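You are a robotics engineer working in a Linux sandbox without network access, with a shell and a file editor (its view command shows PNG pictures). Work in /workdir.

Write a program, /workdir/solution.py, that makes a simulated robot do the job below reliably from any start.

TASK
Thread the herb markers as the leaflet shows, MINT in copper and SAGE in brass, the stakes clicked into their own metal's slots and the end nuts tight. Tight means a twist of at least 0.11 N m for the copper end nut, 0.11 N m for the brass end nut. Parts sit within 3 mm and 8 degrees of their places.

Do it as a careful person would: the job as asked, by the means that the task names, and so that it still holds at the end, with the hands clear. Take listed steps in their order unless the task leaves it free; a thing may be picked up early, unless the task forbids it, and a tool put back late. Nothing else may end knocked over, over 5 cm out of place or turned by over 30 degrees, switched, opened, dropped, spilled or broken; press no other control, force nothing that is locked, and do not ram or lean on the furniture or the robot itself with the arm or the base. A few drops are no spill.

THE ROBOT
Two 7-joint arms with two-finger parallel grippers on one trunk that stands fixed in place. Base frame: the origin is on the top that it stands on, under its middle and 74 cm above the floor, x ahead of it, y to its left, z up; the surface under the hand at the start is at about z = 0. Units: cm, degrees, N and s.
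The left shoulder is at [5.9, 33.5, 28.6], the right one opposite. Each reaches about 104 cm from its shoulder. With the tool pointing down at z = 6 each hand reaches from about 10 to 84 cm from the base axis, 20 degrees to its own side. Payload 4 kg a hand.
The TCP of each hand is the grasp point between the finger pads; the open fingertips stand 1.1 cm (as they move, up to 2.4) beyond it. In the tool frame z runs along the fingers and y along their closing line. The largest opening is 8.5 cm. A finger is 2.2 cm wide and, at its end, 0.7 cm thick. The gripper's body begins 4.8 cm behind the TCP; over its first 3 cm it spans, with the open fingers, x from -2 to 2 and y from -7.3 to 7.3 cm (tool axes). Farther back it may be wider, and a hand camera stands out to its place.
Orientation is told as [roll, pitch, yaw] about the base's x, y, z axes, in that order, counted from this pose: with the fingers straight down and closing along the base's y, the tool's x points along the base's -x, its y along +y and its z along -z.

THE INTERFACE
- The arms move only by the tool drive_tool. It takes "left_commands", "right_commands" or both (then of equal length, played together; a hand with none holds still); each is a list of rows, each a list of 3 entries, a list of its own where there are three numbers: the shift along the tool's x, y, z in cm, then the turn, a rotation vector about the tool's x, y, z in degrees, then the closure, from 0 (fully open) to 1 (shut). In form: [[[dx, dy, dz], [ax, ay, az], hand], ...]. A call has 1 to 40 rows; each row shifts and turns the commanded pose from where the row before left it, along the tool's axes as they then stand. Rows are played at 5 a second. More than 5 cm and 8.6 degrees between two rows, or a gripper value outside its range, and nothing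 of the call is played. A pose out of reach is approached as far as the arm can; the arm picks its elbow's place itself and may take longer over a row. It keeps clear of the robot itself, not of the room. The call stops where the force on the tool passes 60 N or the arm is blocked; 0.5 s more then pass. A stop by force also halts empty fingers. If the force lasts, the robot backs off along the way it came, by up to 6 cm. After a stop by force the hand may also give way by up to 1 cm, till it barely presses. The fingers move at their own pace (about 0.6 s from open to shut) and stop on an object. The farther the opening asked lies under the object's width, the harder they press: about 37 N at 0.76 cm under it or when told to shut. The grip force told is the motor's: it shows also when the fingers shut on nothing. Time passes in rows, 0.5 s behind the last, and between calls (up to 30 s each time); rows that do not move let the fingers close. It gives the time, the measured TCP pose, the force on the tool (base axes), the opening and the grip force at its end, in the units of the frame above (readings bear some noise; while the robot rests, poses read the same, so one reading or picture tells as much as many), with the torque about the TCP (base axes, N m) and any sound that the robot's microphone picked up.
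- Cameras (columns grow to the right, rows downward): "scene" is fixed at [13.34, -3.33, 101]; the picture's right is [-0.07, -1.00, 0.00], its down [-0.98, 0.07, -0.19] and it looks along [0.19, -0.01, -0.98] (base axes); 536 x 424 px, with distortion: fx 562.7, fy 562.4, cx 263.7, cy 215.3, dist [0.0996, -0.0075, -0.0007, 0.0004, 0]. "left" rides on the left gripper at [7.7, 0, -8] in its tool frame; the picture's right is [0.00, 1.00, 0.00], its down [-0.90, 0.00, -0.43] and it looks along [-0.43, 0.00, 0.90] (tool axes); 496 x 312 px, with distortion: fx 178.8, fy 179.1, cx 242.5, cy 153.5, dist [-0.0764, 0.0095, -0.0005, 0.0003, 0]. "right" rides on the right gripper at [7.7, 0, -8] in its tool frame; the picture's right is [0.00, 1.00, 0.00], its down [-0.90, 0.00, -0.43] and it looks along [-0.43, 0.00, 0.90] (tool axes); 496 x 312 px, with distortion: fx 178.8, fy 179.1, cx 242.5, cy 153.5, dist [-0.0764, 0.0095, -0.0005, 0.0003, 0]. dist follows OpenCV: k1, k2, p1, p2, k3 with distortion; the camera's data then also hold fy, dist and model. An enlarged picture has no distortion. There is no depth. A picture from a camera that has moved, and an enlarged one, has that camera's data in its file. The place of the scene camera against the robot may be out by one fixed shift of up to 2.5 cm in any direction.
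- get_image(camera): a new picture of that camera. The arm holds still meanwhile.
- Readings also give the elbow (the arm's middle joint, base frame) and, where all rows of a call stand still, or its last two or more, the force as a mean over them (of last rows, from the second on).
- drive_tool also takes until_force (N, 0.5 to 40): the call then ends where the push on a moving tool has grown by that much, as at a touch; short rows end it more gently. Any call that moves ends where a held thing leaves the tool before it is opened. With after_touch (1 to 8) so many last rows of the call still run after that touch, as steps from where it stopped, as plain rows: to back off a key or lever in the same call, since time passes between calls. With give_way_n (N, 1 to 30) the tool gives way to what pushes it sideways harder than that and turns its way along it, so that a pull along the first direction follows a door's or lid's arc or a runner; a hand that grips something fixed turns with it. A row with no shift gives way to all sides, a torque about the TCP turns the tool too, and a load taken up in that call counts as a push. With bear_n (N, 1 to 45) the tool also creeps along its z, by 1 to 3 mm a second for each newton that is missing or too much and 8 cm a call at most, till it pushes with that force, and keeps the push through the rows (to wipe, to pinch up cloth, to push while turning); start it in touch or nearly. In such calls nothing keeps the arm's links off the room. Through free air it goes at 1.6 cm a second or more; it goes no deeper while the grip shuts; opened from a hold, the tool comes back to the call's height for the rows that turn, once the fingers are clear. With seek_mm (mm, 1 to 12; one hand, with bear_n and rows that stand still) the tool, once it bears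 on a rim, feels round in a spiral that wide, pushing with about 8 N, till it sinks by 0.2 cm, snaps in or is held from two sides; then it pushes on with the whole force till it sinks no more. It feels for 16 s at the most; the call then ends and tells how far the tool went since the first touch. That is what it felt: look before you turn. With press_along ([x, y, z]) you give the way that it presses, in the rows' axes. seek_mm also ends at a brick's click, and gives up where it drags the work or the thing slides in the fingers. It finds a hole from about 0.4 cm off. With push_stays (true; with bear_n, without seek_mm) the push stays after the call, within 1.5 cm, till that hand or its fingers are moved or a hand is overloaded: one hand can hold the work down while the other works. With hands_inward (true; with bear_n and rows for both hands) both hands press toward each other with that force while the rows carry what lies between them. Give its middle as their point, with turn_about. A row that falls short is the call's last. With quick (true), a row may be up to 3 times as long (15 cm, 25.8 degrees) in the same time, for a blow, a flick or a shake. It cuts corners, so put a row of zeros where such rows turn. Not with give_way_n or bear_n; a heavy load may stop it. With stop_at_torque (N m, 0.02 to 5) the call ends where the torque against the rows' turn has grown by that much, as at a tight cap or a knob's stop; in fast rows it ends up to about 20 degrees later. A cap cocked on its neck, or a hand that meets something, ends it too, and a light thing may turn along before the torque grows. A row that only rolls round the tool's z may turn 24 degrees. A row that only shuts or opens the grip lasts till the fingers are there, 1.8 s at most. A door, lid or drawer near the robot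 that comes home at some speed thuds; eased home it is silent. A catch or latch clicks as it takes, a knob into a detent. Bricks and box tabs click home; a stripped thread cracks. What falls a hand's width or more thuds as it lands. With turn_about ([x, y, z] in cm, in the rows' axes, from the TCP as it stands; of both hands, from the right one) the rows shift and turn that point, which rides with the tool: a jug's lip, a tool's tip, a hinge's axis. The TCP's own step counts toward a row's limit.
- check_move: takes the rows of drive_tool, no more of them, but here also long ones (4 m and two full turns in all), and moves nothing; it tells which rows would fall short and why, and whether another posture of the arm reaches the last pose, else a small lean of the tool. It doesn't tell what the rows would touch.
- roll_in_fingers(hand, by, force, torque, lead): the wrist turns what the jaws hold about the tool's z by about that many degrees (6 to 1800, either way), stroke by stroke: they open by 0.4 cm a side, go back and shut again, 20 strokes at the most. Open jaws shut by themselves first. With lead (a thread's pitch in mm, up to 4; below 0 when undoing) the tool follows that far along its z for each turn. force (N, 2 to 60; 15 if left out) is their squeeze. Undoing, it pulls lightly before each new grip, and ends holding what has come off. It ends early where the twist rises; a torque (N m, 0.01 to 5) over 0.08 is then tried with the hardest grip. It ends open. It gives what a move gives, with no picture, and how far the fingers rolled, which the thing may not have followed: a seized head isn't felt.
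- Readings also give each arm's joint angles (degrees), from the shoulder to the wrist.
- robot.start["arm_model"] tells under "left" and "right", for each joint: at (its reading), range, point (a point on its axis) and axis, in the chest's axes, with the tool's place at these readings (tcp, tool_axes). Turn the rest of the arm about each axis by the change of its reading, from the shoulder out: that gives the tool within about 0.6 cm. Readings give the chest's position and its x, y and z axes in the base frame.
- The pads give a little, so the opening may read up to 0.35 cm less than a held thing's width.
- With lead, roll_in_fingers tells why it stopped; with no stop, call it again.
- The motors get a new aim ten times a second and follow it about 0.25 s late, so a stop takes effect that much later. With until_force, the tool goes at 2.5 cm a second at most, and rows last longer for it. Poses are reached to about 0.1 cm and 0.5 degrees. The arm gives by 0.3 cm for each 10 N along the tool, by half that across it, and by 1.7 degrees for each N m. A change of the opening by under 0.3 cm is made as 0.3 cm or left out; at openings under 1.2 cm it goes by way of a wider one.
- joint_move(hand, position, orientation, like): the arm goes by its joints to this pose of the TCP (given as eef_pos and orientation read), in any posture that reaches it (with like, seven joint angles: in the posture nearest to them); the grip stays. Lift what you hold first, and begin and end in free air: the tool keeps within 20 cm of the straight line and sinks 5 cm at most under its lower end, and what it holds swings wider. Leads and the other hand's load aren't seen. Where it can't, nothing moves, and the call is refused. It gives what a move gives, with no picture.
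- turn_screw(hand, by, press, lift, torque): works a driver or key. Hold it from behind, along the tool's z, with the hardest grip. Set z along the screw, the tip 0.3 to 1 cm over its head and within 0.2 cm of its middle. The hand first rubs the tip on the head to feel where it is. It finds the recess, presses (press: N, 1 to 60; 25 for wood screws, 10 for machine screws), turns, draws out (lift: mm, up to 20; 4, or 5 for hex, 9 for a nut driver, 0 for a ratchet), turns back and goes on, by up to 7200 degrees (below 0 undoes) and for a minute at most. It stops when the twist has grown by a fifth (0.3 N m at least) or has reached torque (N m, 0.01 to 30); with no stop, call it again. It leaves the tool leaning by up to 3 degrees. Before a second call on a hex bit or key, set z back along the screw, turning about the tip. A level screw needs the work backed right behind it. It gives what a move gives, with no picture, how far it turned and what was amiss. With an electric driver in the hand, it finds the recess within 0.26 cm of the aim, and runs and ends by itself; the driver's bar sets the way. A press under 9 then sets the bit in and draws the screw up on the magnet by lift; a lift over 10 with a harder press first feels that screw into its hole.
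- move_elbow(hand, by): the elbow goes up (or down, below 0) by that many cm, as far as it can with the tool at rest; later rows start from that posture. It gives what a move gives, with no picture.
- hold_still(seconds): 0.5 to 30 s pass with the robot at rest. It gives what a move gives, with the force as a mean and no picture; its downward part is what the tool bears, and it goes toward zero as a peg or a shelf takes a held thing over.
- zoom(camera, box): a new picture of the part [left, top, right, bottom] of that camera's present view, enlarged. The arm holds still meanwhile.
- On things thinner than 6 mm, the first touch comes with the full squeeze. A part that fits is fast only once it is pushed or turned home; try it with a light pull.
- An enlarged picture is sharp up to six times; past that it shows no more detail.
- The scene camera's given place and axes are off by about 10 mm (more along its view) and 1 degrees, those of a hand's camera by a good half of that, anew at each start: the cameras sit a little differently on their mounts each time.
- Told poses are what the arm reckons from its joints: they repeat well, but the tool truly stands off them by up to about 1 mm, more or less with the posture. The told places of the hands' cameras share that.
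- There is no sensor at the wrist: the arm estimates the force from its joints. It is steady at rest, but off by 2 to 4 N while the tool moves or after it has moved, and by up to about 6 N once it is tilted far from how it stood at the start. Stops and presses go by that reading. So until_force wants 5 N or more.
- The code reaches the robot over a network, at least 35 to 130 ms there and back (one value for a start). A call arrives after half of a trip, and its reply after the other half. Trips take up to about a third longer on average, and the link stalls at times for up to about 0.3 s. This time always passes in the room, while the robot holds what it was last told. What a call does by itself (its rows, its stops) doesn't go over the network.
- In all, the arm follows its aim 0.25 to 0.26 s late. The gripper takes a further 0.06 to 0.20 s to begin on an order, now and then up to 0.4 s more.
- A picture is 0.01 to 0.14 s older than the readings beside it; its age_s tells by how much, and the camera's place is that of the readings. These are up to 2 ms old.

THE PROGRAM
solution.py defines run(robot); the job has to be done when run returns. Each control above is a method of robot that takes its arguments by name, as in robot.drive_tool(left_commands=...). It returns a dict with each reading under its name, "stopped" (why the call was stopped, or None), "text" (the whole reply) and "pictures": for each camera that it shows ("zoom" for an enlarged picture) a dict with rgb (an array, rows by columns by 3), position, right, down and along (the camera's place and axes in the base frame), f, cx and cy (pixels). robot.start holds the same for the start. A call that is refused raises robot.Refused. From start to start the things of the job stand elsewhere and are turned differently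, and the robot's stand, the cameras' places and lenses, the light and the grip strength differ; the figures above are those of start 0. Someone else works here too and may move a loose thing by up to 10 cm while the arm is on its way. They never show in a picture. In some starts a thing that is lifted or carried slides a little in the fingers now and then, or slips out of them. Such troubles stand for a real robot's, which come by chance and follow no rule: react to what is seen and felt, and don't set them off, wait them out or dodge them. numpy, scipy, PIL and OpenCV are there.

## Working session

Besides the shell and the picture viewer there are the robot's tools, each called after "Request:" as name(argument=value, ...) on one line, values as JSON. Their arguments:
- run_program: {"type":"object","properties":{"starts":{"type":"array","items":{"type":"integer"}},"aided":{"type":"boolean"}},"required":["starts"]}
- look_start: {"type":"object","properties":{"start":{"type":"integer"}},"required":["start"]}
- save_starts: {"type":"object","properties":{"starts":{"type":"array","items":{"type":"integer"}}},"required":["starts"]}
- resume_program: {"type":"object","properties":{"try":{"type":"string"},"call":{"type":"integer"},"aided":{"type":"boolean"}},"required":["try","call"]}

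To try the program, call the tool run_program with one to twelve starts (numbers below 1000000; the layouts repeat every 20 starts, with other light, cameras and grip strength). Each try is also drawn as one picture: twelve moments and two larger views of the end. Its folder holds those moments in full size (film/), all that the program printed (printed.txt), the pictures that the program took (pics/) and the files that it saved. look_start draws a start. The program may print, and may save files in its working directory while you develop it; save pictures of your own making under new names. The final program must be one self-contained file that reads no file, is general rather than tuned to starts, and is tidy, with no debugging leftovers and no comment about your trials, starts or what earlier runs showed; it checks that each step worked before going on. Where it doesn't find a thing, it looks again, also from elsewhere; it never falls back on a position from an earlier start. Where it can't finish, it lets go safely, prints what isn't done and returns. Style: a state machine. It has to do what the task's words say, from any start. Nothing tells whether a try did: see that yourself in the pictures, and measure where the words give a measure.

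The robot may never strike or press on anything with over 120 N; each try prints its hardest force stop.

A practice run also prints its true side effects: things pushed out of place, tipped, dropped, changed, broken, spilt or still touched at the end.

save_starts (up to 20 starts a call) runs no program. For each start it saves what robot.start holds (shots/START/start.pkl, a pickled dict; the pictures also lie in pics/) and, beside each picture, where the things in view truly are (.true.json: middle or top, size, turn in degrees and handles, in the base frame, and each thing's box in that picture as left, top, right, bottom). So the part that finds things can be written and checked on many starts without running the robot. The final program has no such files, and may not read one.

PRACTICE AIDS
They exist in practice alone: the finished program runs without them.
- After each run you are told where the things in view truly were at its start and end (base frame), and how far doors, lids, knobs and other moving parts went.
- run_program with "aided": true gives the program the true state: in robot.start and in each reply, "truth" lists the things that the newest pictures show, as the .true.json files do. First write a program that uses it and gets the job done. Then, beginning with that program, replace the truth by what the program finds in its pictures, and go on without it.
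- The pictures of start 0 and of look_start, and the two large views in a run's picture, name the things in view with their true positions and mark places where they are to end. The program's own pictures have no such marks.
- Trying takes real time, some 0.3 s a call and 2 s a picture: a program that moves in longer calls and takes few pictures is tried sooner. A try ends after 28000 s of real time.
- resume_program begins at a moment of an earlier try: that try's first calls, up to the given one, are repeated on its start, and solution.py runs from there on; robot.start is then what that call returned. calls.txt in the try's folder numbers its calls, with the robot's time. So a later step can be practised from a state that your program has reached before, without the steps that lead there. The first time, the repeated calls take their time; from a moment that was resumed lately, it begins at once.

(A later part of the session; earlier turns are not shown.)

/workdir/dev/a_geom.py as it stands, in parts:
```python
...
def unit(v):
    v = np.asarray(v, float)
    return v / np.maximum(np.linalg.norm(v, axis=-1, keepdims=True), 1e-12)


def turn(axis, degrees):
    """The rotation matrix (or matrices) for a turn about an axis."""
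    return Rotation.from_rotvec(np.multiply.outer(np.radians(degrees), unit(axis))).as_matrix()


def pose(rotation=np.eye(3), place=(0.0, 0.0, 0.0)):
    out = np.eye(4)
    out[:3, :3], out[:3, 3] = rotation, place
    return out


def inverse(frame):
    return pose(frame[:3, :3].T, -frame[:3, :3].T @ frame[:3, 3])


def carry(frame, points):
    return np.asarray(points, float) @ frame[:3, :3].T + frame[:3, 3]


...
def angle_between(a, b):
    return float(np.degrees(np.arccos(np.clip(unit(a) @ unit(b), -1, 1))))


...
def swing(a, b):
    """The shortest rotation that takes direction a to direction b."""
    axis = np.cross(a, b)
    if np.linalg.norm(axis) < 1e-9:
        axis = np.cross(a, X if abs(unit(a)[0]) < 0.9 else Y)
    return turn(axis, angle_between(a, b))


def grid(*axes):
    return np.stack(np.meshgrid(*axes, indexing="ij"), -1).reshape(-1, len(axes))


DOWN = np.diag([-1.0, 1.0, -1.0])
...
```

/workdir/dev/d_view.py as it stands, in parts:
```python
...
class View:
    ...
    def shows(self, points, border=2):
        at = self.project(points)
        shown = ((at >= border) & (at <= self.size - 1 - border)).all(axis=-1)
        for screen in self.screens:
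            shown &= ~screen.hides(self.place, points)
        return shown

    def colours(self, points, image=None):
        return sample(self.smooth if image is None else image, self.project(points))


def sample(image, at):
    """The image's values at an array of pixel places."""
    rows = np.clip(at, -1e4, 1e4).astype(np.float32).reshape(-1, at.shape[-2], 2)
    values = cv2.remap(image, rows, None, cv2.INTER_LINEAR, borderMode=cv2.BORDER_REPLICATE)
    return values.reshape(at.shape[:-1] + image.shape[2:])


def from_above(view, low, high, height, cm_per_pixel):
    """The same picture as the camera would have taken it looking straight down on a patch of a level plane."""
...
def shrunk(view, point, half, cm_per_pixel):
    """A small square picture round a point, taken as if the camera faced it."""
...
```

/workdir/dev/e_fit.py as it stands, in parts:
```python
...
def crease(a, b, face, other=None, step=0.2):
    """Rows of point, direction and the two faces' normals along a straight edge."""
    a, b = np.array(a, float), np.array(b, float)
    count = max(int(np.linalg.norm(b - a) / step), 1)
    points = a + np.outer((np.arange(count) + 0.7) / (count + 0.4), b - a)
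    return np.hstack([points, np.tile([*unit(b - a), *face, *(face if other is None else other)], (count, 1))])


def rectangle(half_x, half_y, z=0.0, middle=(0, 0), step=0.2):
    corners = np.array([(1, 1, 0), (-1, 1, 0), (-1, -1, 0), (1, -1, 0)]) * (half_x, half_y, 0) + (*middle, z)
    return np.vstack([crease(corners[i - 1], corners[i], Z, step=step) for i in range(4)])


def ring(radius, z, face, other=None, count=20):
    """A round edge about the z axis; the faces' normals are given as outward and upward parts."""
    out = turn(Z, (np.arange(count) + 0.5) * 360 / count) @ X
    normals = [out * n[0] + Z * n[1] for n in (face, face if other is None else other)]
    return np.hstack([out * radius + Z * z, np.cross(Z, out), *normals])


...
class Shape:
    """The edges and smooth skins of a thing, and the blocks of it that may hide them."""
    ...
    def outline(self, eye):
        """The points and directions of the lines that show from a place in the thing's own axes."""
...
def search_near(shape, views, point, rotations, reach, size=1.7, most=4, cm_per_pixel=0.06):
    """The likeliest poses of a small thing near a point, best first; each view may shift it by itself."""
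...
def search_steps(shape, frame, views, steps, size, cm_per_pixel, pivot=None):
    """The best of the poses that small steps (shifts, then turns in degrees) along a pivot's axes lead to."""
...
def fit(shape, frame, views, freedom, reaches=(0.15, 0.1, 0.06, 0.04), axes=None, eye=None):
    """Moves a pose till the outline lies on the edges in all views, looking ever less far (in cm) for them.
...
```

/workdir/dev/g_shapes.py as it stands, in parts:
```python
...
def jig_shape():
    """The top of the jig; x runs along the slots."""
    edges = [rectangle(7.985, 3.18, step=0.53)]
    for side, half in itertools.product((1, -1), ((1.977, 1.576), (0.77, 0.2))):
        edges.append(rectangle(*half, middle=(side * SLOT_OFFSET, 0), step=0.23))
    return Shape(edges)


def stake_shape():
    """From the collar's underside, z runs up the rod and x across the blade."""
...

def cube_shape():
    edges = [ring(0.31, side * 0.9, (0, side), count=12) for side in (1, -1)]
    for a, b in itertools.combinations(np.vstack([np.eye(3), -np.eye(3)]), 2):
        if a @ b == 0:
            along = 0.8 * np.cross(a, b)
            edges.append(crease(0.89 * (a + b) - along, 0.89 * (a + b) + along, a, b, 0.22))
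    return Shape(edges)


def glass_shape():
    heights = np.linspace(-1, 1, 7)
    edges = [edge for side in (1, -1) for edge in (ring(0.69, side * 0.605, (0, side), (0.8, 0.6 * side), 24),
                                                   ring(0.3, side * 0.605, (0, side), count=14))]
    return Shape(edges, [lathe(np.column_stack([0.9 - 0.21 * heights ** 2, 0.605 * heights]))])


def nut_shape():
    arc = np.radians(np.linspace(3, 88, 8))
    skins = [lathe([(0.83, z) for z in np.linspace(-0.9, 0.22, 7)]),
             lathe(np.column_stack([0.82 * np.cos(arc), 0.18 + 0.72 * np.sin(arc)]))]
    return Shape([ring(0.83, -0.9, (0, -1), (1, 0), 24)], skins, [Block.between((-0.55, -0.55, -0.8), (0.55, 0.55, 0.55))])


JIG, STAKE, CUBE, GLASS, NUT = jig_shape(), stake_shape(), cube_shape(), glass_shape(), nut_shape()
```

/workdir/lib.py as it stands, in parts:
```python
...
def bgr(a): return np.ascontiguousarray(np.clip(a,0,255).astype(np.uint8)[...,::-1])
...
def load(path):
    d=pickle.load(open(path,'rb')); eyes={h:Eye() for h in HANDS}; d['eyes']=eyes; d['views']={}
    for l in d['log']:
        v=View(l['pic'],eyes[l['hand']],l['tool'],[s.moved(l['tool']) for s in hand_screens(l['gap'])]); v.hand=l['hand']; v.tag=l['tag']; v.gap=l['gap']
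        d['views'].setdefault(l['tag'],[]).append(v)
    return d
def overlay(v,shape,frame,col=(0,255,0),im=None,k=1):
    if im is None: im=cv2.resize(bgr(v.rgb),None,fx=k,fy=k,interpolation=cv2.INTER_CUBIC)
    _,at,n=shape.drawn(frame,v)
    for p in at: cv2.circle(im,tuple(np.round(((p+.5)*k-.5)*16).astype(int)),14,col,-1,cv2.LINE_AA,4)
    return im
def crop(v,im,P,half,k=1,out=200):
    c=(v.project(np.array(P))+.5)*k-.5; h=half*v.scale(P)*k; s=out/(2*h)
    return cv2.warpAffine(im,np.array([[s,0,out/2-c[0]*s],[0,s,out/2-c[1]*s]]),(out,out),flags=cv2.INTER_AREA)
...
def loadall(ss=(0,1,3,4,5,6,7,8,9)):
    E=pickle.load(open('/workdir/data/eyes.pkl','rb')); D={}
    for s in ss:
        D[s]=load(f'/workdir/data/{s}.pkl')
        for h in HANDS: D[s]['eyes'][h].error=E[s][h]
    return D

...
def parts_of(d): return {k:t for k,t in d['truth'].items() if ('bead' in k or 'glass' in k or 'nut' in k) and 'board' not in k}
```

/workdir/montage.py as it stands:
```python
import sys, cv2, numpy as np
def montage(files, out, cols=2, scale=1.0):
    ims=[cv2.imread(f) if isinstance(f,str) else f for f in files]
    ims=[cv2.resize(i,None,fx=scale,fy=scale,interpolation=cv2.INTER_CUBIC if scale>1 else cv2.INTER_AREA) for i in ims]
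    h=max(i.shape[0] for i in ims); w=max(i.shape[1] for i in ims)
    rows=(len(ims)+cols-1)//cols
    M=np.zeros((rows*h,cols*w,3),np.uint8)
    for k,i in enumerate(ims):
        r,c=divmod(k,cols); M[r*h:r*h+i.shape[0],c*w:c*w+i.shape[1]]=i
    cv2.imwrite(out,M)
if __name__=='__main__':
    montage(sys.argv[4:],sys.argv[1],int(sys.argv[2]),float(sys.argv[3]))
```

View /workdir/v/m.png

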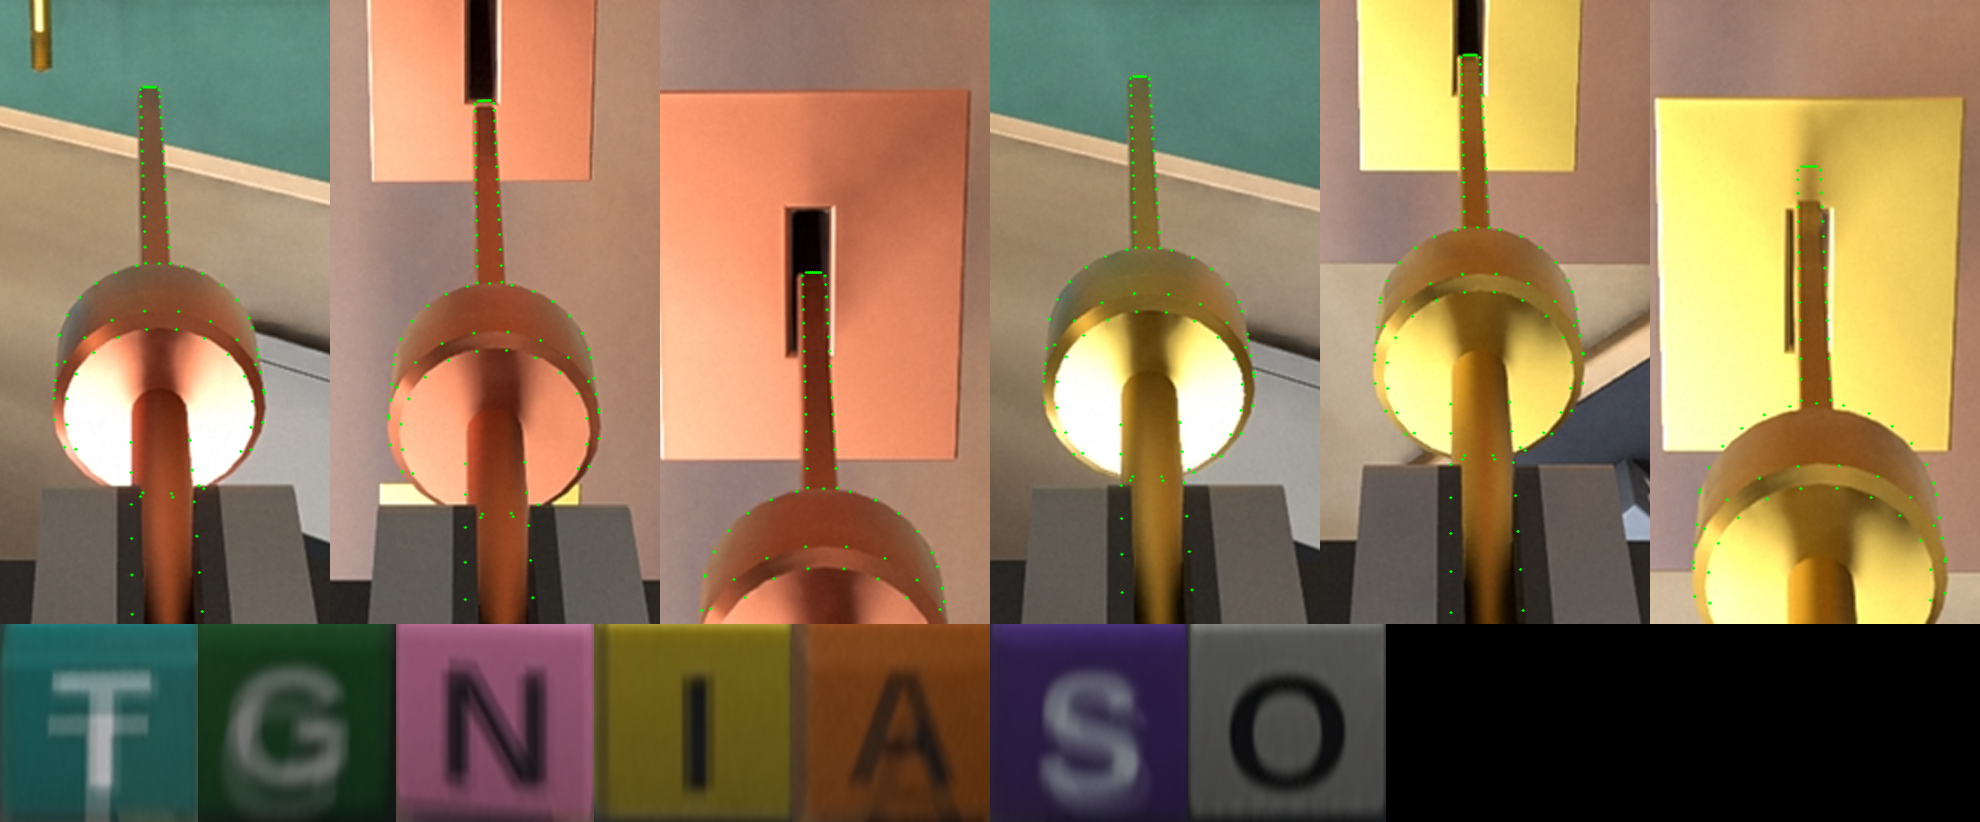

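```bash
cd /workdir; cat > t16.py <<'EOF'
from lib import *
e=load('runs/013_start3/log.pkl'); ims=[]; faces={}
def face(v,F,n,N=220,h=1.1):
    s=(np.arange(N)+.5)/N*2*h-h; right=np.cross(Z,n); P=(n*.9+grid(-s,s)@np.array([Z,right])).reshape(N,N,3)
    return v.colours(carry(F,P),v.rgb)
for tag in ('at','held'):
  for l,v in zip([l for l in e['log'] if l['tag']==tag][1:5],e['views'][tag][1:5]):
    v.eye.error=l['eye']; t=min([t for t in l['truth'] if 'letter' in t['name']],key=lambda t:np.linalg.norm(np.array(t['centre'])-l['tool'][:3,3]))
    F=pose(l['tool'][:3,:3]@DOWN,t['centre']); F=search_steps(CUBE,F,[v],grid(np.arange(-.3,.31,.02),np.arange(-.15,.16,.025),np.arange(-.2,.21,.04),[0],[0],[0]),2,.02)
    F,a=fit(CUBE,F,[v],(.15,.15,.1,.5,.5,2),(.04,.03,.02)); f=face(v,F,-X); im=bgr(f); cv2.rectangle(im,(20,20),(199,199),(0,255,0)); ims.append(im); faces[tag,t['name']]=f
    g=np.linalg.norm(f-np.median(f[35:-35,35:-35].reshape(-1,3),0),axis=2)[40:-40,40:-40]; ys,xs=np.nonzero(g>.5*np.percentile(g,97))
    print(t['name'],F[:3,3]-t['centre'],round(a,2),'top %.3f bottom %.3f left %.3f right %.3f'%(.7-ys.min()*.01,.7-(ys.max()+1)*.01,xs.min()*.01-.7,(xs.max()+1)*.01-.7))
    if tag=='held': ims.append(crop(v,overlay(v,CUBE,F,k=2),F[:3,3],1.5,2,220))
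pickle.dump(faces,open('data/faces.pkl','wb'))
montage(ims,'v/m.png',6,1.5)
EOF
python3 t16.py
```

```text
teal letter bead [-0.08 -0.07 -0.1 ] 0.87 top 0.490 bottom -0.590 left -0.470 right 0.430
yellow letter bead [-0.06 -0.13 -0.01] 0.93 top 0.500 bottom -0.550 left -0.110 right 0.100
red letter bead [-0.03 -0.06 -0.11] 0.75 top 0.470 bottom -0.590 left -0.560 right 0.520
purple letter bead [-0.08 -0.05 -0.13] 0.75 top 0.500 bottom -0.600 left -0.480 right 0.430
teal letter bead [-0.05  0.04 -0.19] 0.81 top 0.410 bottom -0.660 left -0.460 right 0.460
yellow letter bead [-0.06 -0.09 -0.12] 0.78 top 0.460 bottom -0.590 left -0.090 right 0.130
red letter bead [-0.04 -0.03 -0.08] 0.72 top 0.460 bottom -0.600 left -0.570 right 0.510
purple letter bead [-0.05 -0.08 -0.09] 0.7 top 0.480 bottom -0.620 left -0.500 right 0.420
```

View /workdir/v/m.png

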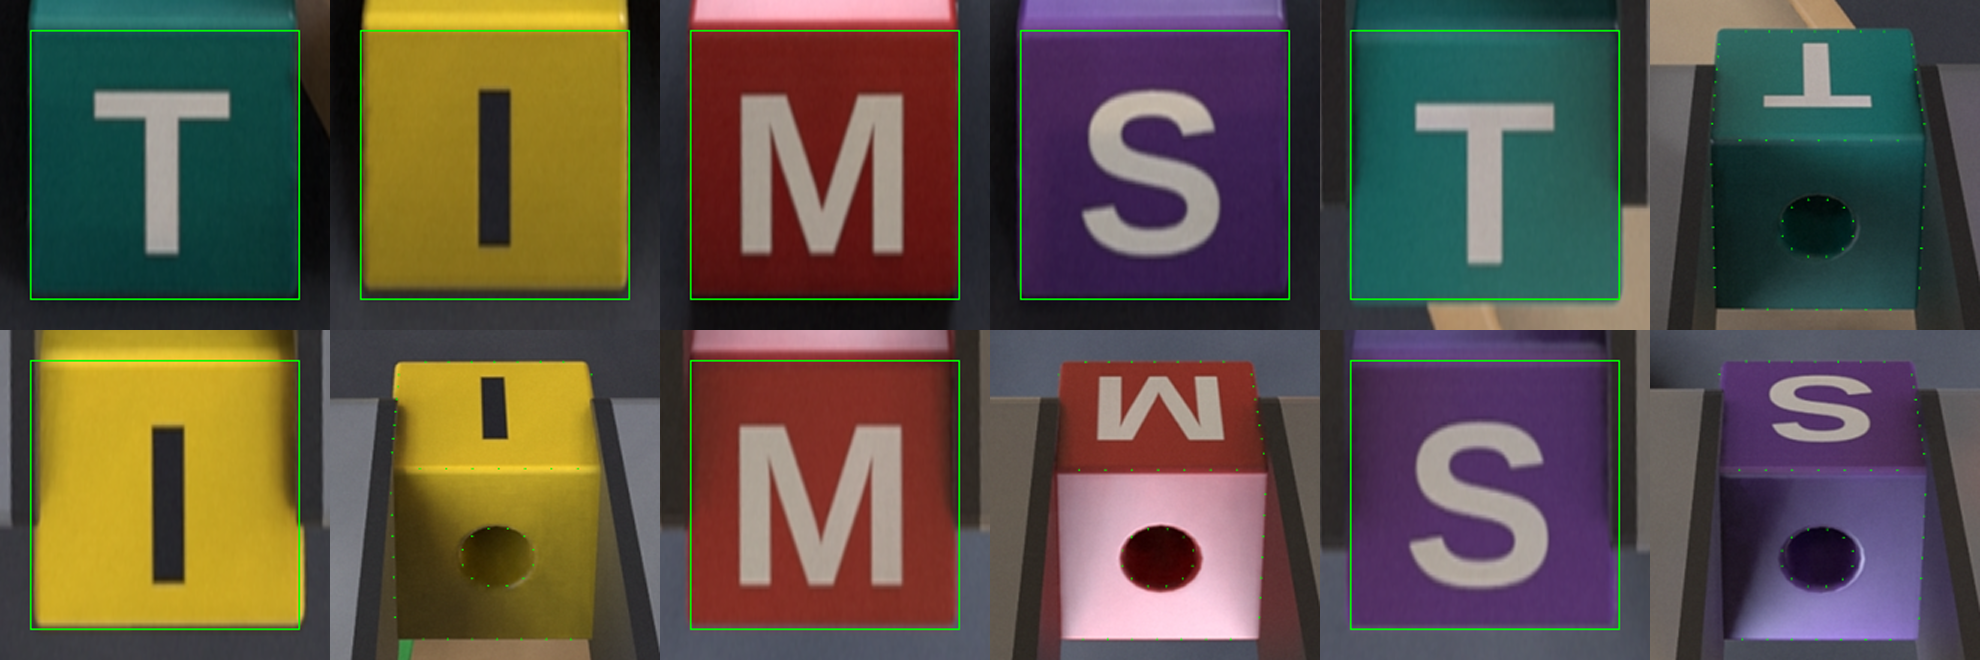

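```bash
cd /workdir; cat > t17.py <<'EOF'
from lib import *
D=loadall(); acc={}
def hs(c):
    l=np.log(c+6); a=l[0]-(l[1]+l[2])/2; b=(l[1]-l[2])*.866; return np.array([a,b])
for s,d in D.items():
    for k,t in parts_of(d).items():
        c=np.array(t['centre']); name=k.split()[0][:5]
        for v in d['views']['survey']+d['views']['middle']:
            if not v.shows(c[None],12)[0]: continue
            sm=shrunk(v,c,.8,.1); g=grid(np.arange(-8,9),np.arange(-8,9)); m=(np.abs(np.hypot(*g.T)-5.5)<1.5).reshape(17,17)
            px=sm.rgb[m]; col=np.median(px,0); ab=from_above(v,(5,-40),(50,40),0,1); tab=np.median(ab.rgb[ab.seen],0)
            acc.setdefault(name,[]).append(np.r_[hs(col),hs(col)-hs(tab),hs(tab)])
im=np.full((620,1240,3),255,np.uint8)
C=dict(teal=(160,160,0),pink=(200,130,255),yello=(0,220,240),red=(0,0,255),glass=(130,230,150),blue=(255,60,0),green=(0,130,0),orang=(0,140,255),purpl=(160,0,120),coppe=(30,60,120),brass=(0,120,120),grey=(90,90,90),white=(200,200,200))
for n,L in acc.items():
    L=np.array(L); print(n,len(L),L.mean(0),L.std(0))
    for r in L:
        cv2.circle(im,(int(310+r[0]*200),int(380-r[1]*200)),3,C[n],-1); cv2.circle(im,(int(990+r[2]*200),int(310-r[3]*200)),3,C[n],-1)
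cv2.imwrite('v/m.png',im)
EOF
python3 t17.py
```

```text
glass 32 [-0.16  0.21 -0.33  0.06  0.17  0.15] [0.09 0.05 0.09 0.05 0.08 0.05]
teal 18 [-0.84  0.01 -1.06 -0.17  0.22  0.17] [0.1  0.04 0.09 0.03 0.08 0.05]
pink 17 [ 0.27 -0.2   0.05 -0.37  0.22  0.17] [0.07 0.03 0.07 0.04 0.07 0.05]
yello 20 [0.6  0.82 0.38 0.65 0.22 0.17] [0.16 0.2  0.15 0.19 0.07 0.04]
red 19 [ 0.73 -0.01  0.5  -0.18  0.22  0.17] [0.23 0.04 0.25 0.03 0.07 0.04]
blue 21 [-0.6  -0.45 -0.83 -0.63  0.22  0.17] [0.12 0.06 0.11 0.07 0.07 0.04]
green 16 [-0.35  0.4  -0.58  0.22  0.23  0.18] [0.11 0.09 0.1  0.1  0.07 0.04]
orang 17 [0.77 0.53 0.54 0.36 0.23 0.17] [0.17 0.16 0.16 0.15 0.07 0.05]
purpl 17 [ 0.01 -0.54 -0.22 -0.72  0.23  0.18] [0.03 0.07 0.07 0.06 0.07 0.04]
coppe 15 [0.61 0.31 0.44 0.16 0.17 0.15] [0.22 0.08 0.22 0.07 0.07 0.05]
brass 14 [0.54 0.63 0.37 0.48 0.17 0.14] [0.07 0.06 0.09 0.05 0.08 0.04]
white 18 [-0.01 -0.   -0.23 -0.17  0.23  0.17] [0.04 0.03 0.05 0.02 0.07 0.05]
grey 21 [-0.08 -0.06 -0.29 -0.23  0.22  0.17] [0.06 0.04 0.06 0.03 0.07 0.04]
```

View /workdir/v/m.png

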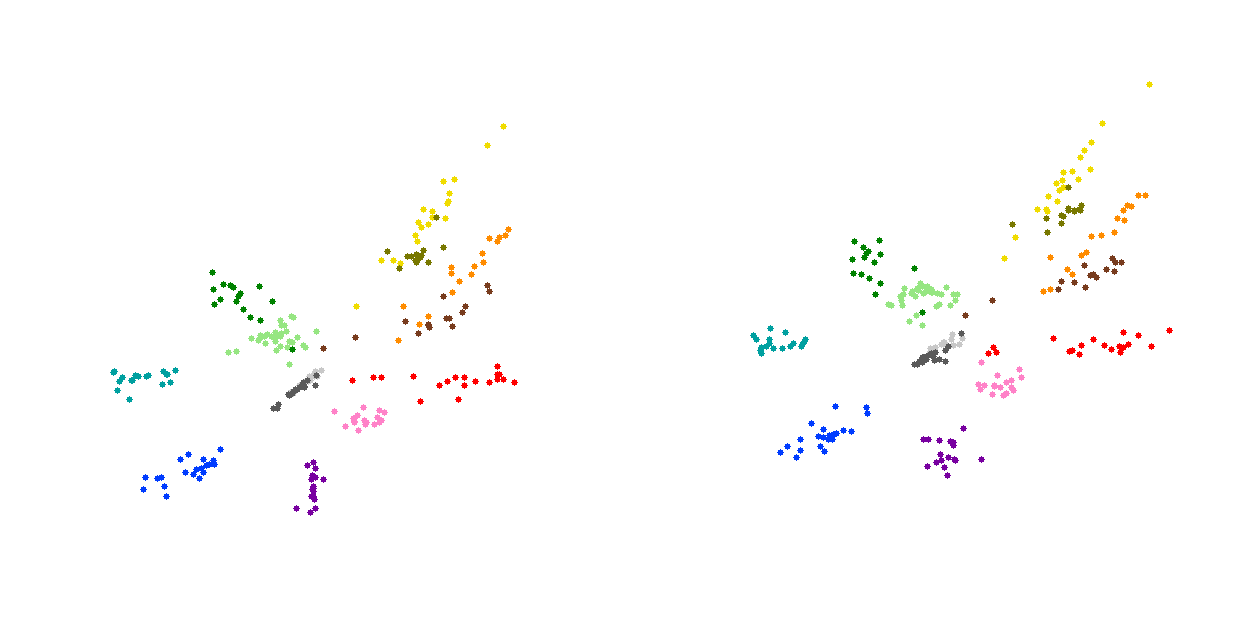

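```bash
cd /workdir; python3 - <<'EOF'
p='/workdir/dev/g_shapes.py'; s=open(p).read()
a=s.index("def cube_shape"); b=s.index("def glass_shape")
s=s[:a]+'''def cube_shape(holes):
    edges = [ring(0.31, side * 0.9, (0, side), count=12) for side in holes]
    for a, b in itertools.combinations(np.vstack([np.eye(3), -np.eye(3)]), 2):
        if a @ b == 0:
            along = 0.8 * np.cross(a, b)
            edges.append(crease(0.88 * (a + b) - along, 0.88 * (a + b) + along, a, b, 0.22))
    return Shape(edges)


'''+s[b:]
s=s.replace("JIG, STAKE, CUBE, GLASS, NUT = jig_shape(), stake_shape(), cube_shape(), glass_shape(), nut_shape()",
"JIG, STAKE, GLASS, NUT = jig_shape(), stake_shape(), glass_shape(), nut_shape()\nCUBE, PLAIN_CUBE = cube_shape((1, -1)), cube_shape(())")
open(p,'w').write(s)
EOF
cat > dev/j_parts.py <<'EOF'


# ---------------------------------------------------------------- telling the small parts apart

def oval(half_x, half_y, first, last):
    angles = np.radians(np.linspace(first, last, 15))
    return [*zip(half_x * np.cos(angles), half_y * np.sin(angles))]


STROKES = {
    "M": [[(-.45, -.45), (-.42, .45), (0, -.45), (.42, .45), (.45, -.45)]],
    "I": [[(0, -.45), (0, .45)]],
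    "N": [[(-.35, -.45), (-.34, .45), (.34, -.45), (.35, .45)]],
    "T": [[(-.37, .44), (.37, .44)], [(0, .44), (0, -.45)]],
    "S": [[(.31, .3), (.2, .43), (0, .46), (-.21, .41), (-.3, .25), (-.21, .1), (.25, -.04), (.35, -.22), (.26, -.4),
           (0, -.46), (-.24, -.41), (-.35, -.28)]],
    "A": [[(-.41, -.45), (0, .47), (.41, -.45)], [(-.27, -.17), (.27, -.17)]],
    "G": [oval(.41, .45, 40, 320) + [(.42, -.28), (.42, -.05), (.1, -.05)]],
    "E": [[(.33, .44), (-.32, .44), (-.32, -.44), (.36, -.44)], [(-.32, 0), (.3, 0)]],
    "O": [oval(.42, .45, 0, 360)],
    "R": [[(-.38, -.45), (-.38, .44), (.1, .44), (.28, .37), (.33, .2), (.27, .04), (.1, -.04), (-.38, -.04)],
          [(.08, -.04), (.36, -.45)]],
    "hole": [oval(.2, .2, 0, 360), [(-.1, 0), (.1, 0)]],
}
DARK_MARKS = ("I", "N", "A", "O", "hole")
FACE_STEPS = np.linspace(-0.77, 0.77, 18)
FACES = [(X, Z), (Y, Z), (-X, Z), (-Y, Z), (Z, X), (-Z, X)]
FACE_POINTS = np.array([0.9 * out + grid(-FACE_STEPS, FACE_STEPS) @ [up, np.cross(up, out)] for out, up in FACES])
UPENDINGS = [swing(Z, out).round() for out, _ in FACES]


def pattern(mark, blur):
    """A face's brightness at its sample points, with a mean of nought."""
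    canvas = np.zeros((201, 201), np.uint8)
    cv2.polylines(canvas, [np.int32(np.round(100 + np.array(line) * (100, -100))) for line in STROKES[mark]], False, 255, 19)
    ink = sample(cv2.GaussianBlur(np.float32(canvas), (0, 0), 100 * blur), 100 + 100 * grid(FACE_STEPS, FACE_STEPS)[:, ::-1])
    return (ink - ink.mean()) * (-1 if mark in DARK_MARKS else 1)


PATTERNS = {mark: pattern(mark, 0.06) for mark in STROKES}


def faces_seen(frame, views):
    """Each view with a face of the cube that it shows, and that face's share of all that is shown."""
    rows = []
    for view, (k, (out, _)) in itertools.product(views, enumerate(FACES)):
        facing = unit(carry(inverse(frame), view.place) - 0.9 * out) @ out
        if facing > 0.17 and view.shows(carry(frame, FACE_POINTS[k, ::5])).mean() > 0.8:
            rows.append((view, k, np.sqrt(facing)))
    return [(view, k, weight / sum(row[2] for row in rows)) for view, k, weight in rows]


def face_match(view, points, mark):
    """How well the colours at a face's points (the last two axes) follow the mark's pattern, from -1 to 1."""
    colours = view.colours(points)
    colours = colours - colours.mean(axis=-2, keepdims=True)
    along = unit(PATTERNS[mark]) @ colours
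    return np.sign(along.sum(axis=-1)) * np.linalg.norm(along, axis=-1) / np.sqrt((colours ** 2).sum(axis=(-1, -2)) + 500)


def cube_match(frames, faces, letter):
    """How well a lettered cube at each of the poses explains what its faces show."""
    return sum(weight * face_match(view, FACE_POINTS[k] @ frames[:, :3, :3].transpose(0, 2, 1) + frames[:, None, :3, 3],
                                   letter if k < 4 else "hole") for view, k, weight in faces) + np.zeros(len(frames))


def climb(score, frame, moves, rounds):
    """Takes the best of the small moves about a pose's own place again and again, with ever shorter ones."""
    steps, size = np.vstack([np.zeros(6), moves, -moves]), 1.0
    for _ in range(rounds):
        frames = np.tile(frame, (len(steps), 1, 1))
        frames[:, :3, :3] = Rotation.from_rotvec(size * steps[:, 3:], degrees=True).as_matrix() @ frame[:3, :3]
        frames[:, :3, 3] += size * steps[:, :3]
        scores = score(frames)
        frame, best = frames[scores.argmax()], scores.max()
        size *= 0.6 if scores.argmax() == 0 else 1.0
    return frame, float(best)


def tiltings(most, step):
    """Rotations that tip z by up to an angle in all directions, about evenly."""
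    return [turn(turn(Z, side) @ X, tilt) for tilt in np.arange(0, most + 1, step)
            for side in np.linspace(0, 360, max(int(360 * np.sin(np.radians(tilt)) / step), 1), endpoint=False)]


LEVEL_CUBES = list(turn(Z, np.arange(0, 90, 5.0)))
TIPPED_CUBES = [tip @ spin for tip in tiltings(44, 11)[7:] for spin in turn(Z, np.arange(0, 90, 10.0))]
FREE_MOVES = np.diag([0.08, 0.08, 0.12, 5, 5, 5])


def read_cube(views, seeds, letters, moves=FREE_MOVES):
    """The letter, pose and match of the cube that fits best, starting from poses of its bare outline."""
    def refine(letter, frame, rounds):
        faces = faces_seen(frame, views)
        return (letter, *climb(lambda frames: cube_match(frames, faces, letter), frame, moves, rounds))

    found = [(letter, seed @ pose(upending), 0) for seed in seeds for upending in UPENDINGS for letter in letters]
    for keep, rounds in ((len(found), 2), (8, 6), (3, 16)):
        found = sorted((refine(letter, frame, rounds) for letter, frame, _ in found[:keep]), key=lambda row: -row[2])
    return found[0]
EOF
cat > t18.py <<'EOF'
from lib import *
import time,sys
D=loadall(); ims=[]; rng=np.random.default_rng(0)
L=dict(red='M',yellow='I',pink='N',teal='T',purple='S',orange='A',green='G',blue='E',white='O',grey='R')
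for s,d in D.items():
    for k,vs in d['views'].items():
        if 'letter' not in k: continue
        t=d['truth'][k]; c=np.array(t['centre']); p=c+rng.normal(0,.25,3); t0=time.time()
        sm=[shrunk(v,p,2.6,.04) for v in vs]
        seeds=search_near(PLAIN_CUBE,vs,p,LEVEL_CUBES,.8,most=2); l,F,m=read_cube(sm,seeds,[L[k.split()[0]]]); t1=time.time()
        seeds2=search_near(PLAIN_CUBE,vs,p,TIPPED_CUBES,.8,most=4); l,F2,m2=read_cube(sm,seeds2,[L[k.split()[0]]])
        Fb=F if m>m2-.02 else F2; bad=np.linalg.norm(Fb[:3,3]-c)>.25 or abs(angle_between(Fb[:3,2],Z)-t['tilt'])>5 or max(m,m2)<.8
        if bad or t['tilt']: print(s,k[:6],t['tilt'],'| level %.2f %3.0f tipped %.2f %3.0f'%(m,angle_between(F[:3,2],Z),m2,angle_between(F2[:3,2],Z)),Fb[:3,3]-c,'%.1f %.1f'%(t1-t0,time.time()-t1),'BAD' if bad else '')
        if bad: ims+=[crop(v,overlay(v,CUBE,Fb,k=2),c,2,2,160) for v in vs]
if ims: montage(ims[:48],'v/m.png',12,1)
EOF
python3 t18.py
```

```text
0 pink l 0 | level 0.84 178 tipped 0.79  23 [-0.03 -0.11 -0.22] 0.2 0.3 BAD
0 yellow 22 | level 0.74 175 tipped 0.97  20 [-0.01 -0.09 -0.15] 0.2 0.3 
0 green  0 | level 0.94   2 tipped 0.95   8 [-0.03 -0.1  -0.23] 0.2 0.3 BAD
0 orange 0 | level 0.89   2 tipped 0.81  23 [-0.02 -0.1  -0.26] 0.2 0.3 BAD
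0 purple 0 | level 0.90 179 tipped 0.89  17 [-0.04 -0.15 -0.19] 0.2 0.3 BAD
0 white  0 | level 0.82 179 tipped 0.78 159 [-0.04 -0.11 -0.17] 0.2 0.3 BAD
1 teal l 0 | level 0.86   2 tipped 0.88   5 [-0.   -0.04 -0.3 ] 0.2 0.3 BAD
1 pink l 0 | level 0.85   3 tipped 0.66 156 [ 0.14 -0.06 -0.39] 0.1 0.3 BAD
1 red le 90 | level 0.81  85 tipped 0.80  80 [-0.17 -0.08 -0.34] 0.2 0.3 BAD
1 blue l 0 | level 0.80   3 tipped 0.68  12 [ 0.06 -0.04 -0.36] 0.2 0.4 BAD
1 orange 0 | level 0.84   1 tipped 0.77  18 [ 0.07 -0.13 -0.32] 0.2 0.3 BAD
1 purple 29 | level 0.79  27 tipped 0.81  27 [ 0.04 -0.03 -0.18] 0.2 0.4 
1 white  0 | level 0.77   3 tipped 0.67 167 [ 0.04 -0.02 -0.31] 0.2 0.4 BAD
3 pink l 90 | level 0.86  88 tipped 0.81  77 [-0.01 -0.17 -0.18] 0.2 0.3 
3 yellow 0 | level 0.85   3 tipped 0.64  23 [-0.08 -0.15 -0.24] 0.1 0.4 BAD
3 red le 0 | level 0.87   1 tipped 0.89  10 [ 0.11 -0.14 -0.16] 0.2 0.3 BAD
3 green  90 | level 0.79  90 tipped 0.75  82 [-0.11 -0.12 -0.14] 0.2 0.3 BAD
3 white  0 | level 0.81 178 tipped 0.66  24 [-0.07 -0.02 -0.21] 0.2 0.4 BAD
4 orange 24 | level 0.78   6 tipped 0.95  23 [ 0.03 -0.06 -0.15] 0.2 0.3 
4 purple 30 | level 0.54   7 tipped 0.99  31 [ 0.   -0.03 -0.04] 0.2 0.3 
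5 teal l 0 | level 0.97   1 tipped 0.92  11 [ 0.04  0.11 -0.25] 0.2 0.3 BAD
5 yellow 0 | level 0.92   3 tipped 0.70  13 [ 0.    0.09 -0.24] 0.2 0.3 BAD
5 red le 90 | level 0.87  93 tipped 0.76 107 [0.04 0.11 0.15] 0.2 0.3 
5 blue l 0 | level 0.92   1 tipped 0.71  16 [ 0.09  0.09 -0.26] 0.2 0.3 BAD
5 green  0 | level 0.95   2 tipped 0.81 177 [ 0.08  0.06 -0.36] 0.1 0.3 BAD
5 orange 0 | level 0.93   2 tipped 0.73  20 [ 0.05  0.07 -0.24] 0.1 0.3 BAD
5 purple 0 | level 0.93   1 tipped 0.81 165 [ 0.07  0.07 -0.25] 0.2 0.3 BAD
6 teal l 0 | level 0.92   1 tipped 0.85   3 [ 0.1   0.05 -0.33] 0.2 0.3 BAD
6 yellow 90 | level 0.67  89 tipped 0.65 116 [0.1  0.02 0.02] 0.2 0.4 BAD
6 red le 90 | level 0.66  94 tipped 0.69 103 [ 0.32  0.05 -0.38] 0.2 0.3 BAD
6 blue l 0 | level 0.87   3 tipped 0.87   3 [ 0.11 -0.   -0.34] 0.1 0.3 BAD
6 purple 0 | level 0.86   2 tipped 0.67 168 [ 0.05 -0.03 -0.31] 0.2 0.4 BAD
6 white  0 | level 0.73 177 tipped 0.65 167 [ 0.01 -0.   -0.31] 0.2 0.4 BAD
7 teal l 0 | level 0.91   1 tipped 0.88   8 [-0.02  0.07 -0.28] 0.2 0.3 BAD
7 pink l 90 | level 0.90  91 tipped 0.49  77 [ 0.11  0.1  -0.3 ] 0.2 0.3 BAD
7 yellow 0 | level 0.94 178 tipped 0.80   8 [ 0.11  0.05 -0.29] 0.2 0.3 BAD
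7 red le 27 | level 0.64   2 tipped 0.97  27 [ 0.04  0.15 -0.09] 0.2 0.4 
7 blue l 90 | level 0.89  89 tipped 0.80  96 [-0.06  0.08 -0.05] 0.2 0.3 
7 orange 0 | level 0.91   2 tipped 0.76  16 [ 0.06  0.15 -0.22] 0.2 0.4 BAD
7 white  0 | level 0.91 178 tipped 0.84 156 [ 0.01  0.11 -0.12] 0.2 0.4 BAD
8 blue l 90 | level 0.87  91 tipped 0.83  90 [0.15 0.07 0.06] 0.1 0.4 
9 teal l 31 | level 0.79  21 tipped 0.87  28 [-0.06  0.03 -0.15] 0.2 0.4 
9 red le 26 | level 0.87  25 tipped 0.93  25 [-0.09 -0.01 -0.08] 0.2 0.4 
```

View /workdir/v/m.png

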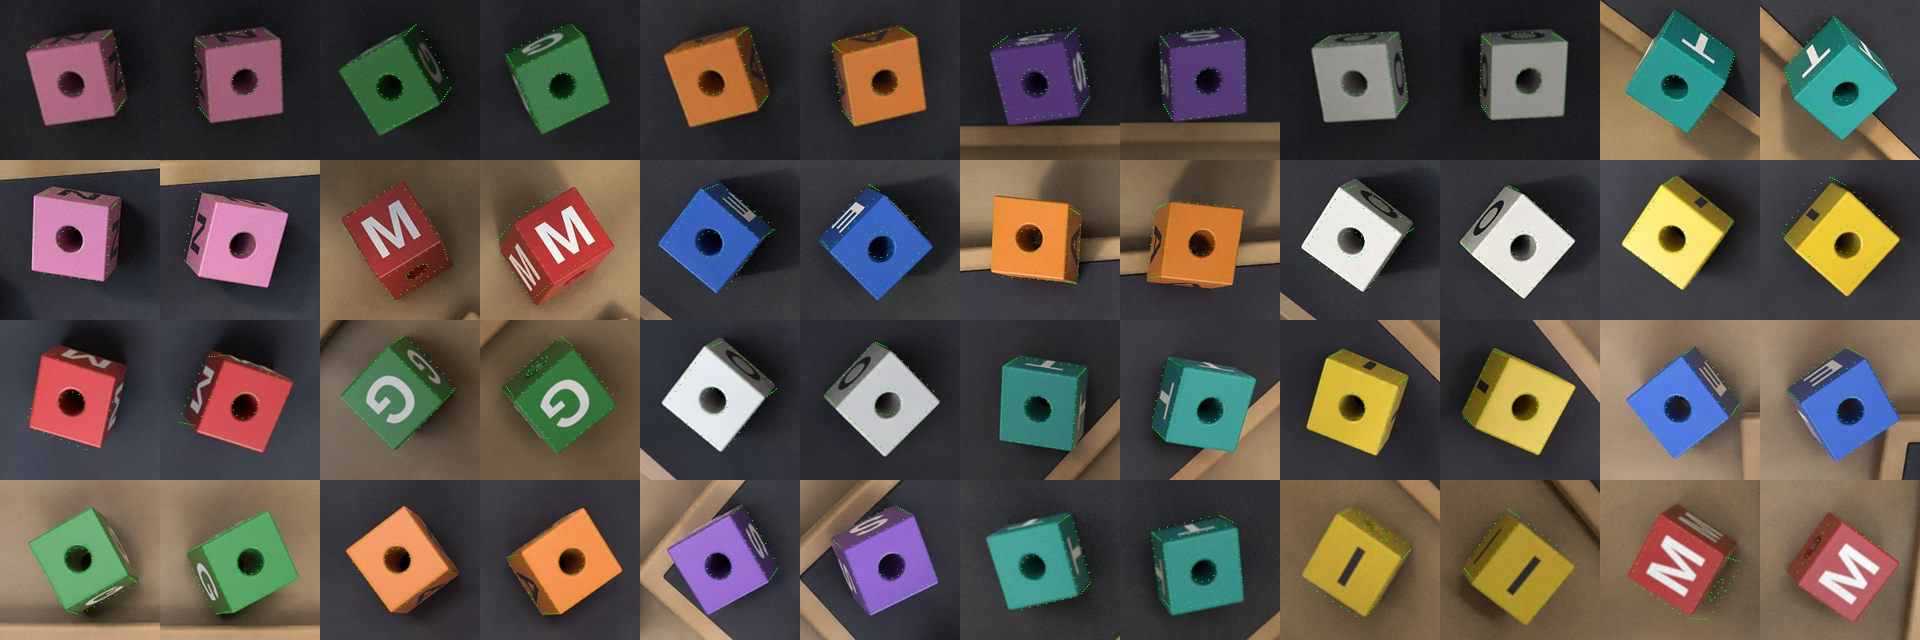

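```bash
cd /workdir; python3 - <<'EOF'
p='/workdir/dev/j_parts.py'; s=open(p).read()
a=s.index("def face_match"); b=s.index("def tiltings")
s=s[:a]+'''def face_misses(frames, faces, letter):
    """For each pose of a lettered cube, what its marks leave unexplained in the colours of its faces."""
    rows = []
    for view, k, weight in faces:
        colours = view.colours(FACE_POINTS[k] @ frames[:, :3, :3].transpose(0, 2, 1) + frames[:, None, :3, 3])
        colours = colours - colours.mean(axis=1, keepdims=True)
        colours /= np.sqrt((colours ** 2).sum(axis=(1, 2), keepdims=True) + 500)
        mark = PATTERNS[letter if k < 4 else "hole"]
        ink = unit(np.maximum(mark @ colours, 0) + 1e-6)
        rows.append(np.sqrt(weight / 2) * (colours - mark[:, None] * ink[:, None]).reshape(len(frames), -1))
    return np.hstack(rows) if rows else np.ones((len(frames), 1))


def align_cube(frame, views, letter, moves, rounds):
    """Moves a cube by the given small moves till its marks lie on the pictures'; gives its pose and match."""
    faces = faces_seen(frame, views)

    def moved(amounts):
        steps, frames = amounts @ moves, np.tile(frame, (len(amounts), 1, 1))
        frames[:, :3, :3] = Rotation.from_rotvec(steps[:, 3:], degrees=True).as_matrix() @ frame[:3, :3]
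        frames[:, :3, 3] += steps[:, :3]
        return frames

    for _ in range(rounds):
        ahead, behind, here = np.split(face_misses(moved(np.eye(len(moves) + 1, len(moves)).repeat(1, axis=0)), faces, letter), [0, 0]) if False else (None, None, None)
        misses = face_misses(moved(np.vstack([np.zeros(len(moves)), np.eye(len(moves)), -np.eye(len(moves))])), faces, letter)
        slopes = np.subtract(*np.split(misses[1:], 2)) / 2
        step = np.linalg.solve(slopes @ slopes.T + 2e-4 * np.eye(len(moves)), -slopes @ misses[0])
        frames = moved(np.outer((0, 0.5, 1, 2, 4), step))
        matches = 1 - (face_misses(frames, faces, letter) ** 2).sum(axis=1)
        frame = frames[matches.argmax()]
        if matches.max() - matches[0] < 3e-4:
            break
    return frame, float(matches.max())


'''+s[b:]
s=s.replace("        ahead, behind, here = np.split(face_misses(moved(np.eye(len(moves) + 1, len(moves)).repeat(1, axis=0)), faces, letter), [0, 0]) if False else (None, None, None)\n","")
s=s.replace("return (ink - ink.mean()) * (-1","return unit(ink - ink.mean()) * (-1")
a=s.index("FREE_MOVES")
s=s[:a]+'''FREE_MOVES = np.diag([0.03, 0.03, 0.05, 2, 2, 2])


def read_cube(views, seeds, letters, moves=FREE_MOVES):
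    """The letter, pose and match of the cube that fits best, starting from poses of its bare outline."""
    found = [(letter, seed @ pose(upending), 0) for seed in seeds for upending in UPENDINGS for letter in letters]
    for keep, rounds in ((len(found), 2), (8, 4), (3, 10)):
        found = sorted(((letter, *align_cube(frame, views, letter, moves, rounds)) for letter, frame, _ in found[:keep]),
                       key=lambda row: -row[2])
    return found[0]
'''
open(p,'w').write(s)
p='/workdir/t18.py'; s=open(p).read()
s=s.replace("bad=np.linalg.norm(Fb[:3,3]-c)>.25 or abs(angle_between(Fb[:3,2],Z)-t['tilt'])>5 or max(m,m2)<.8","a=angle_between(Fb[:3,2],Z); a=min(a,180-a) if l in 'INO' else a; bad=np.linalg.norm(Fb[:3,3]-c)>.35 or abs(a-t['tilt'])>5 or max(m,m2)<.85; E.append([*(Fb[:3,3]-c),max(m,m2)])").replace("if bad or t['tilt']:","if bad:").replace("ims=[];","ims=[]; E=[];")
s+="print(len(E),np.mean(E,0),np.std(E,0))\n"
open(p,'w').write(s)
EOF
python3 t18.py
```

```text
0 white  0 | level 0.82   2 tipped 0.67  30 [-0.03 -0.12 -0.19] 0.2 0.3 BAD
1 pink l 0 | level 0.89 174 tipped 0.60  25 [ 0.1   0.02 -0.33] 0.2 0.4 BAD
1 yellow 0 | level 0.82 176 tipped 0.78 167 [ 0.11 -0.03 -0.23] 0.1 0.3 BAD
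1 red le 90 | level 0.81  85 tipped 0.81  85 [-0.17 -0.09 -0.34] 0.2 0.3 BAD
1 blue l 0 | level 0.80   3 tipped 0.80   3 [ 0.06 -0.04 -0.36] 0.1 0.4 BAD
1 orange 0 | level 0.85   1 tipped 0.78  14 [ 0.07 -0.13 -0.32] 0.1 0.3 BAD
1 purple 29 | level 0.81  27 tipped 0.81  27 [ 0.05  0.02 -0.35] 0.2 0.4 BAD
3 pink l 90 | level 0.80  90 tipped 0.74 106 [-0.04 -0.1  -0.27] 0.1 0.4 BAD
3 yellow 0 | level 0.81 176 tipped 0.85   5 [-0.05 -0.15 -0.3 ] 0.1 0.4 BAD
3 green  90 | level 0.78  90 tipped 0.79  90 [-0.11 -0.12 -0.13] 0.1 0.4 BAD
5 green  0 | level 0.95   2 tipped 0.95   2 [ 0.08  0.06 -0.34] 0.1 0.4 BAD
6 yellow 90 | level 0.67  89 tipped 0.63  72 [0.1  0.02 0.  ] 0.1 0.4 BAD
6 red le 90 | level 0.63  88 tipped 0.76  87 [ 0.02 -0.01 -0.47] 0.1 0.4 BAD
6 green  0 | level 0.87   7 tipped 0.87   7 [ 0.17  0.08 -0.21] 0.1 0.4 BAD
6 orange 0 | level 0.78   3 tipped 0.71 176 [ 0.01  0.03 -0.16] 0.1 0.4 BAD
6 white  0 | level 0.73 177 tipped 0.73   3 [ 0.01  0.   -0.31] 0.1 0.4 BAD
8 green  0 | level 0.88   2 tipped 0.91 178 [-0.03  0.04  0.03] 0.1 0.4 BAD
9 teal l 31 | level 0.82  28 tipped 0.83  28 [-0.06  0.03 -0.14] 0.2 0.4 BAD
9 orange 0 | level 0.85   2 tipped 0.85  10 [-0.04  0.04 -0.15] 0.1 0.4 BAD
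78 [ 0.01  0.01 -0.19  0.9 ] [0.07 0.08 0.12 0.06]
```

```bash
cd /workdir; cat > t19.py <<'EOF'
from lib import *
D=loadall((1,6,8)); rows=[]
L=dict(red='M',yellow='I',pink='N',teal='T',purple='S',orange='A',green='G',blue='E',white='O',grey='R')
for s,n in ((6,'yellow'),(6,'red'),(6,'white'),(6,'orange'),(1,'blue'),(1,'red'),(8,'green')):
    d=D[s]; k=n+' letter bead'; vs=d['views'][k]; c=np.array(d['truth'][k]['centre']); sm=[shrunk(v,c,2.6,.04) for v in vs]
    seeds=search_near(PLAIN_CUBE,vs,c,LEVEL_CUBES,.8,most=2); l,F,m=read_cube(sm,seeds,[L[n]])
    ims=[crop(v,overlay(v,CUBE,F,k=3),c,1.7,3,150) for v in vs]
    for v,kk,w in faces_seen(F,sm):
        out,up=FACES[kk]; st=np.linspace(-1.1,1.1,150); P=(0.9*out+grid(-st,st)@[up,np.cross(up,out)]).reshape(150,150,3); im=bgr(v.colours(carry(F,P)))
        mm=1-(face_misses(F[None],[(v,kk,1)],l)**2).sum(); cv2.rectangle(im,(14,14),(136,136),(0,255,0)); cv2.putText(im,'%.2f w%.2f'%(mm,w),(2,12),0,.45,(0,255,255)); ims.append(im)
    rows.append(np.hstack(ims))
montage(rows,'v/m.png',1,1)
EOF
python3 t19.py
```

```text
(no output)
```

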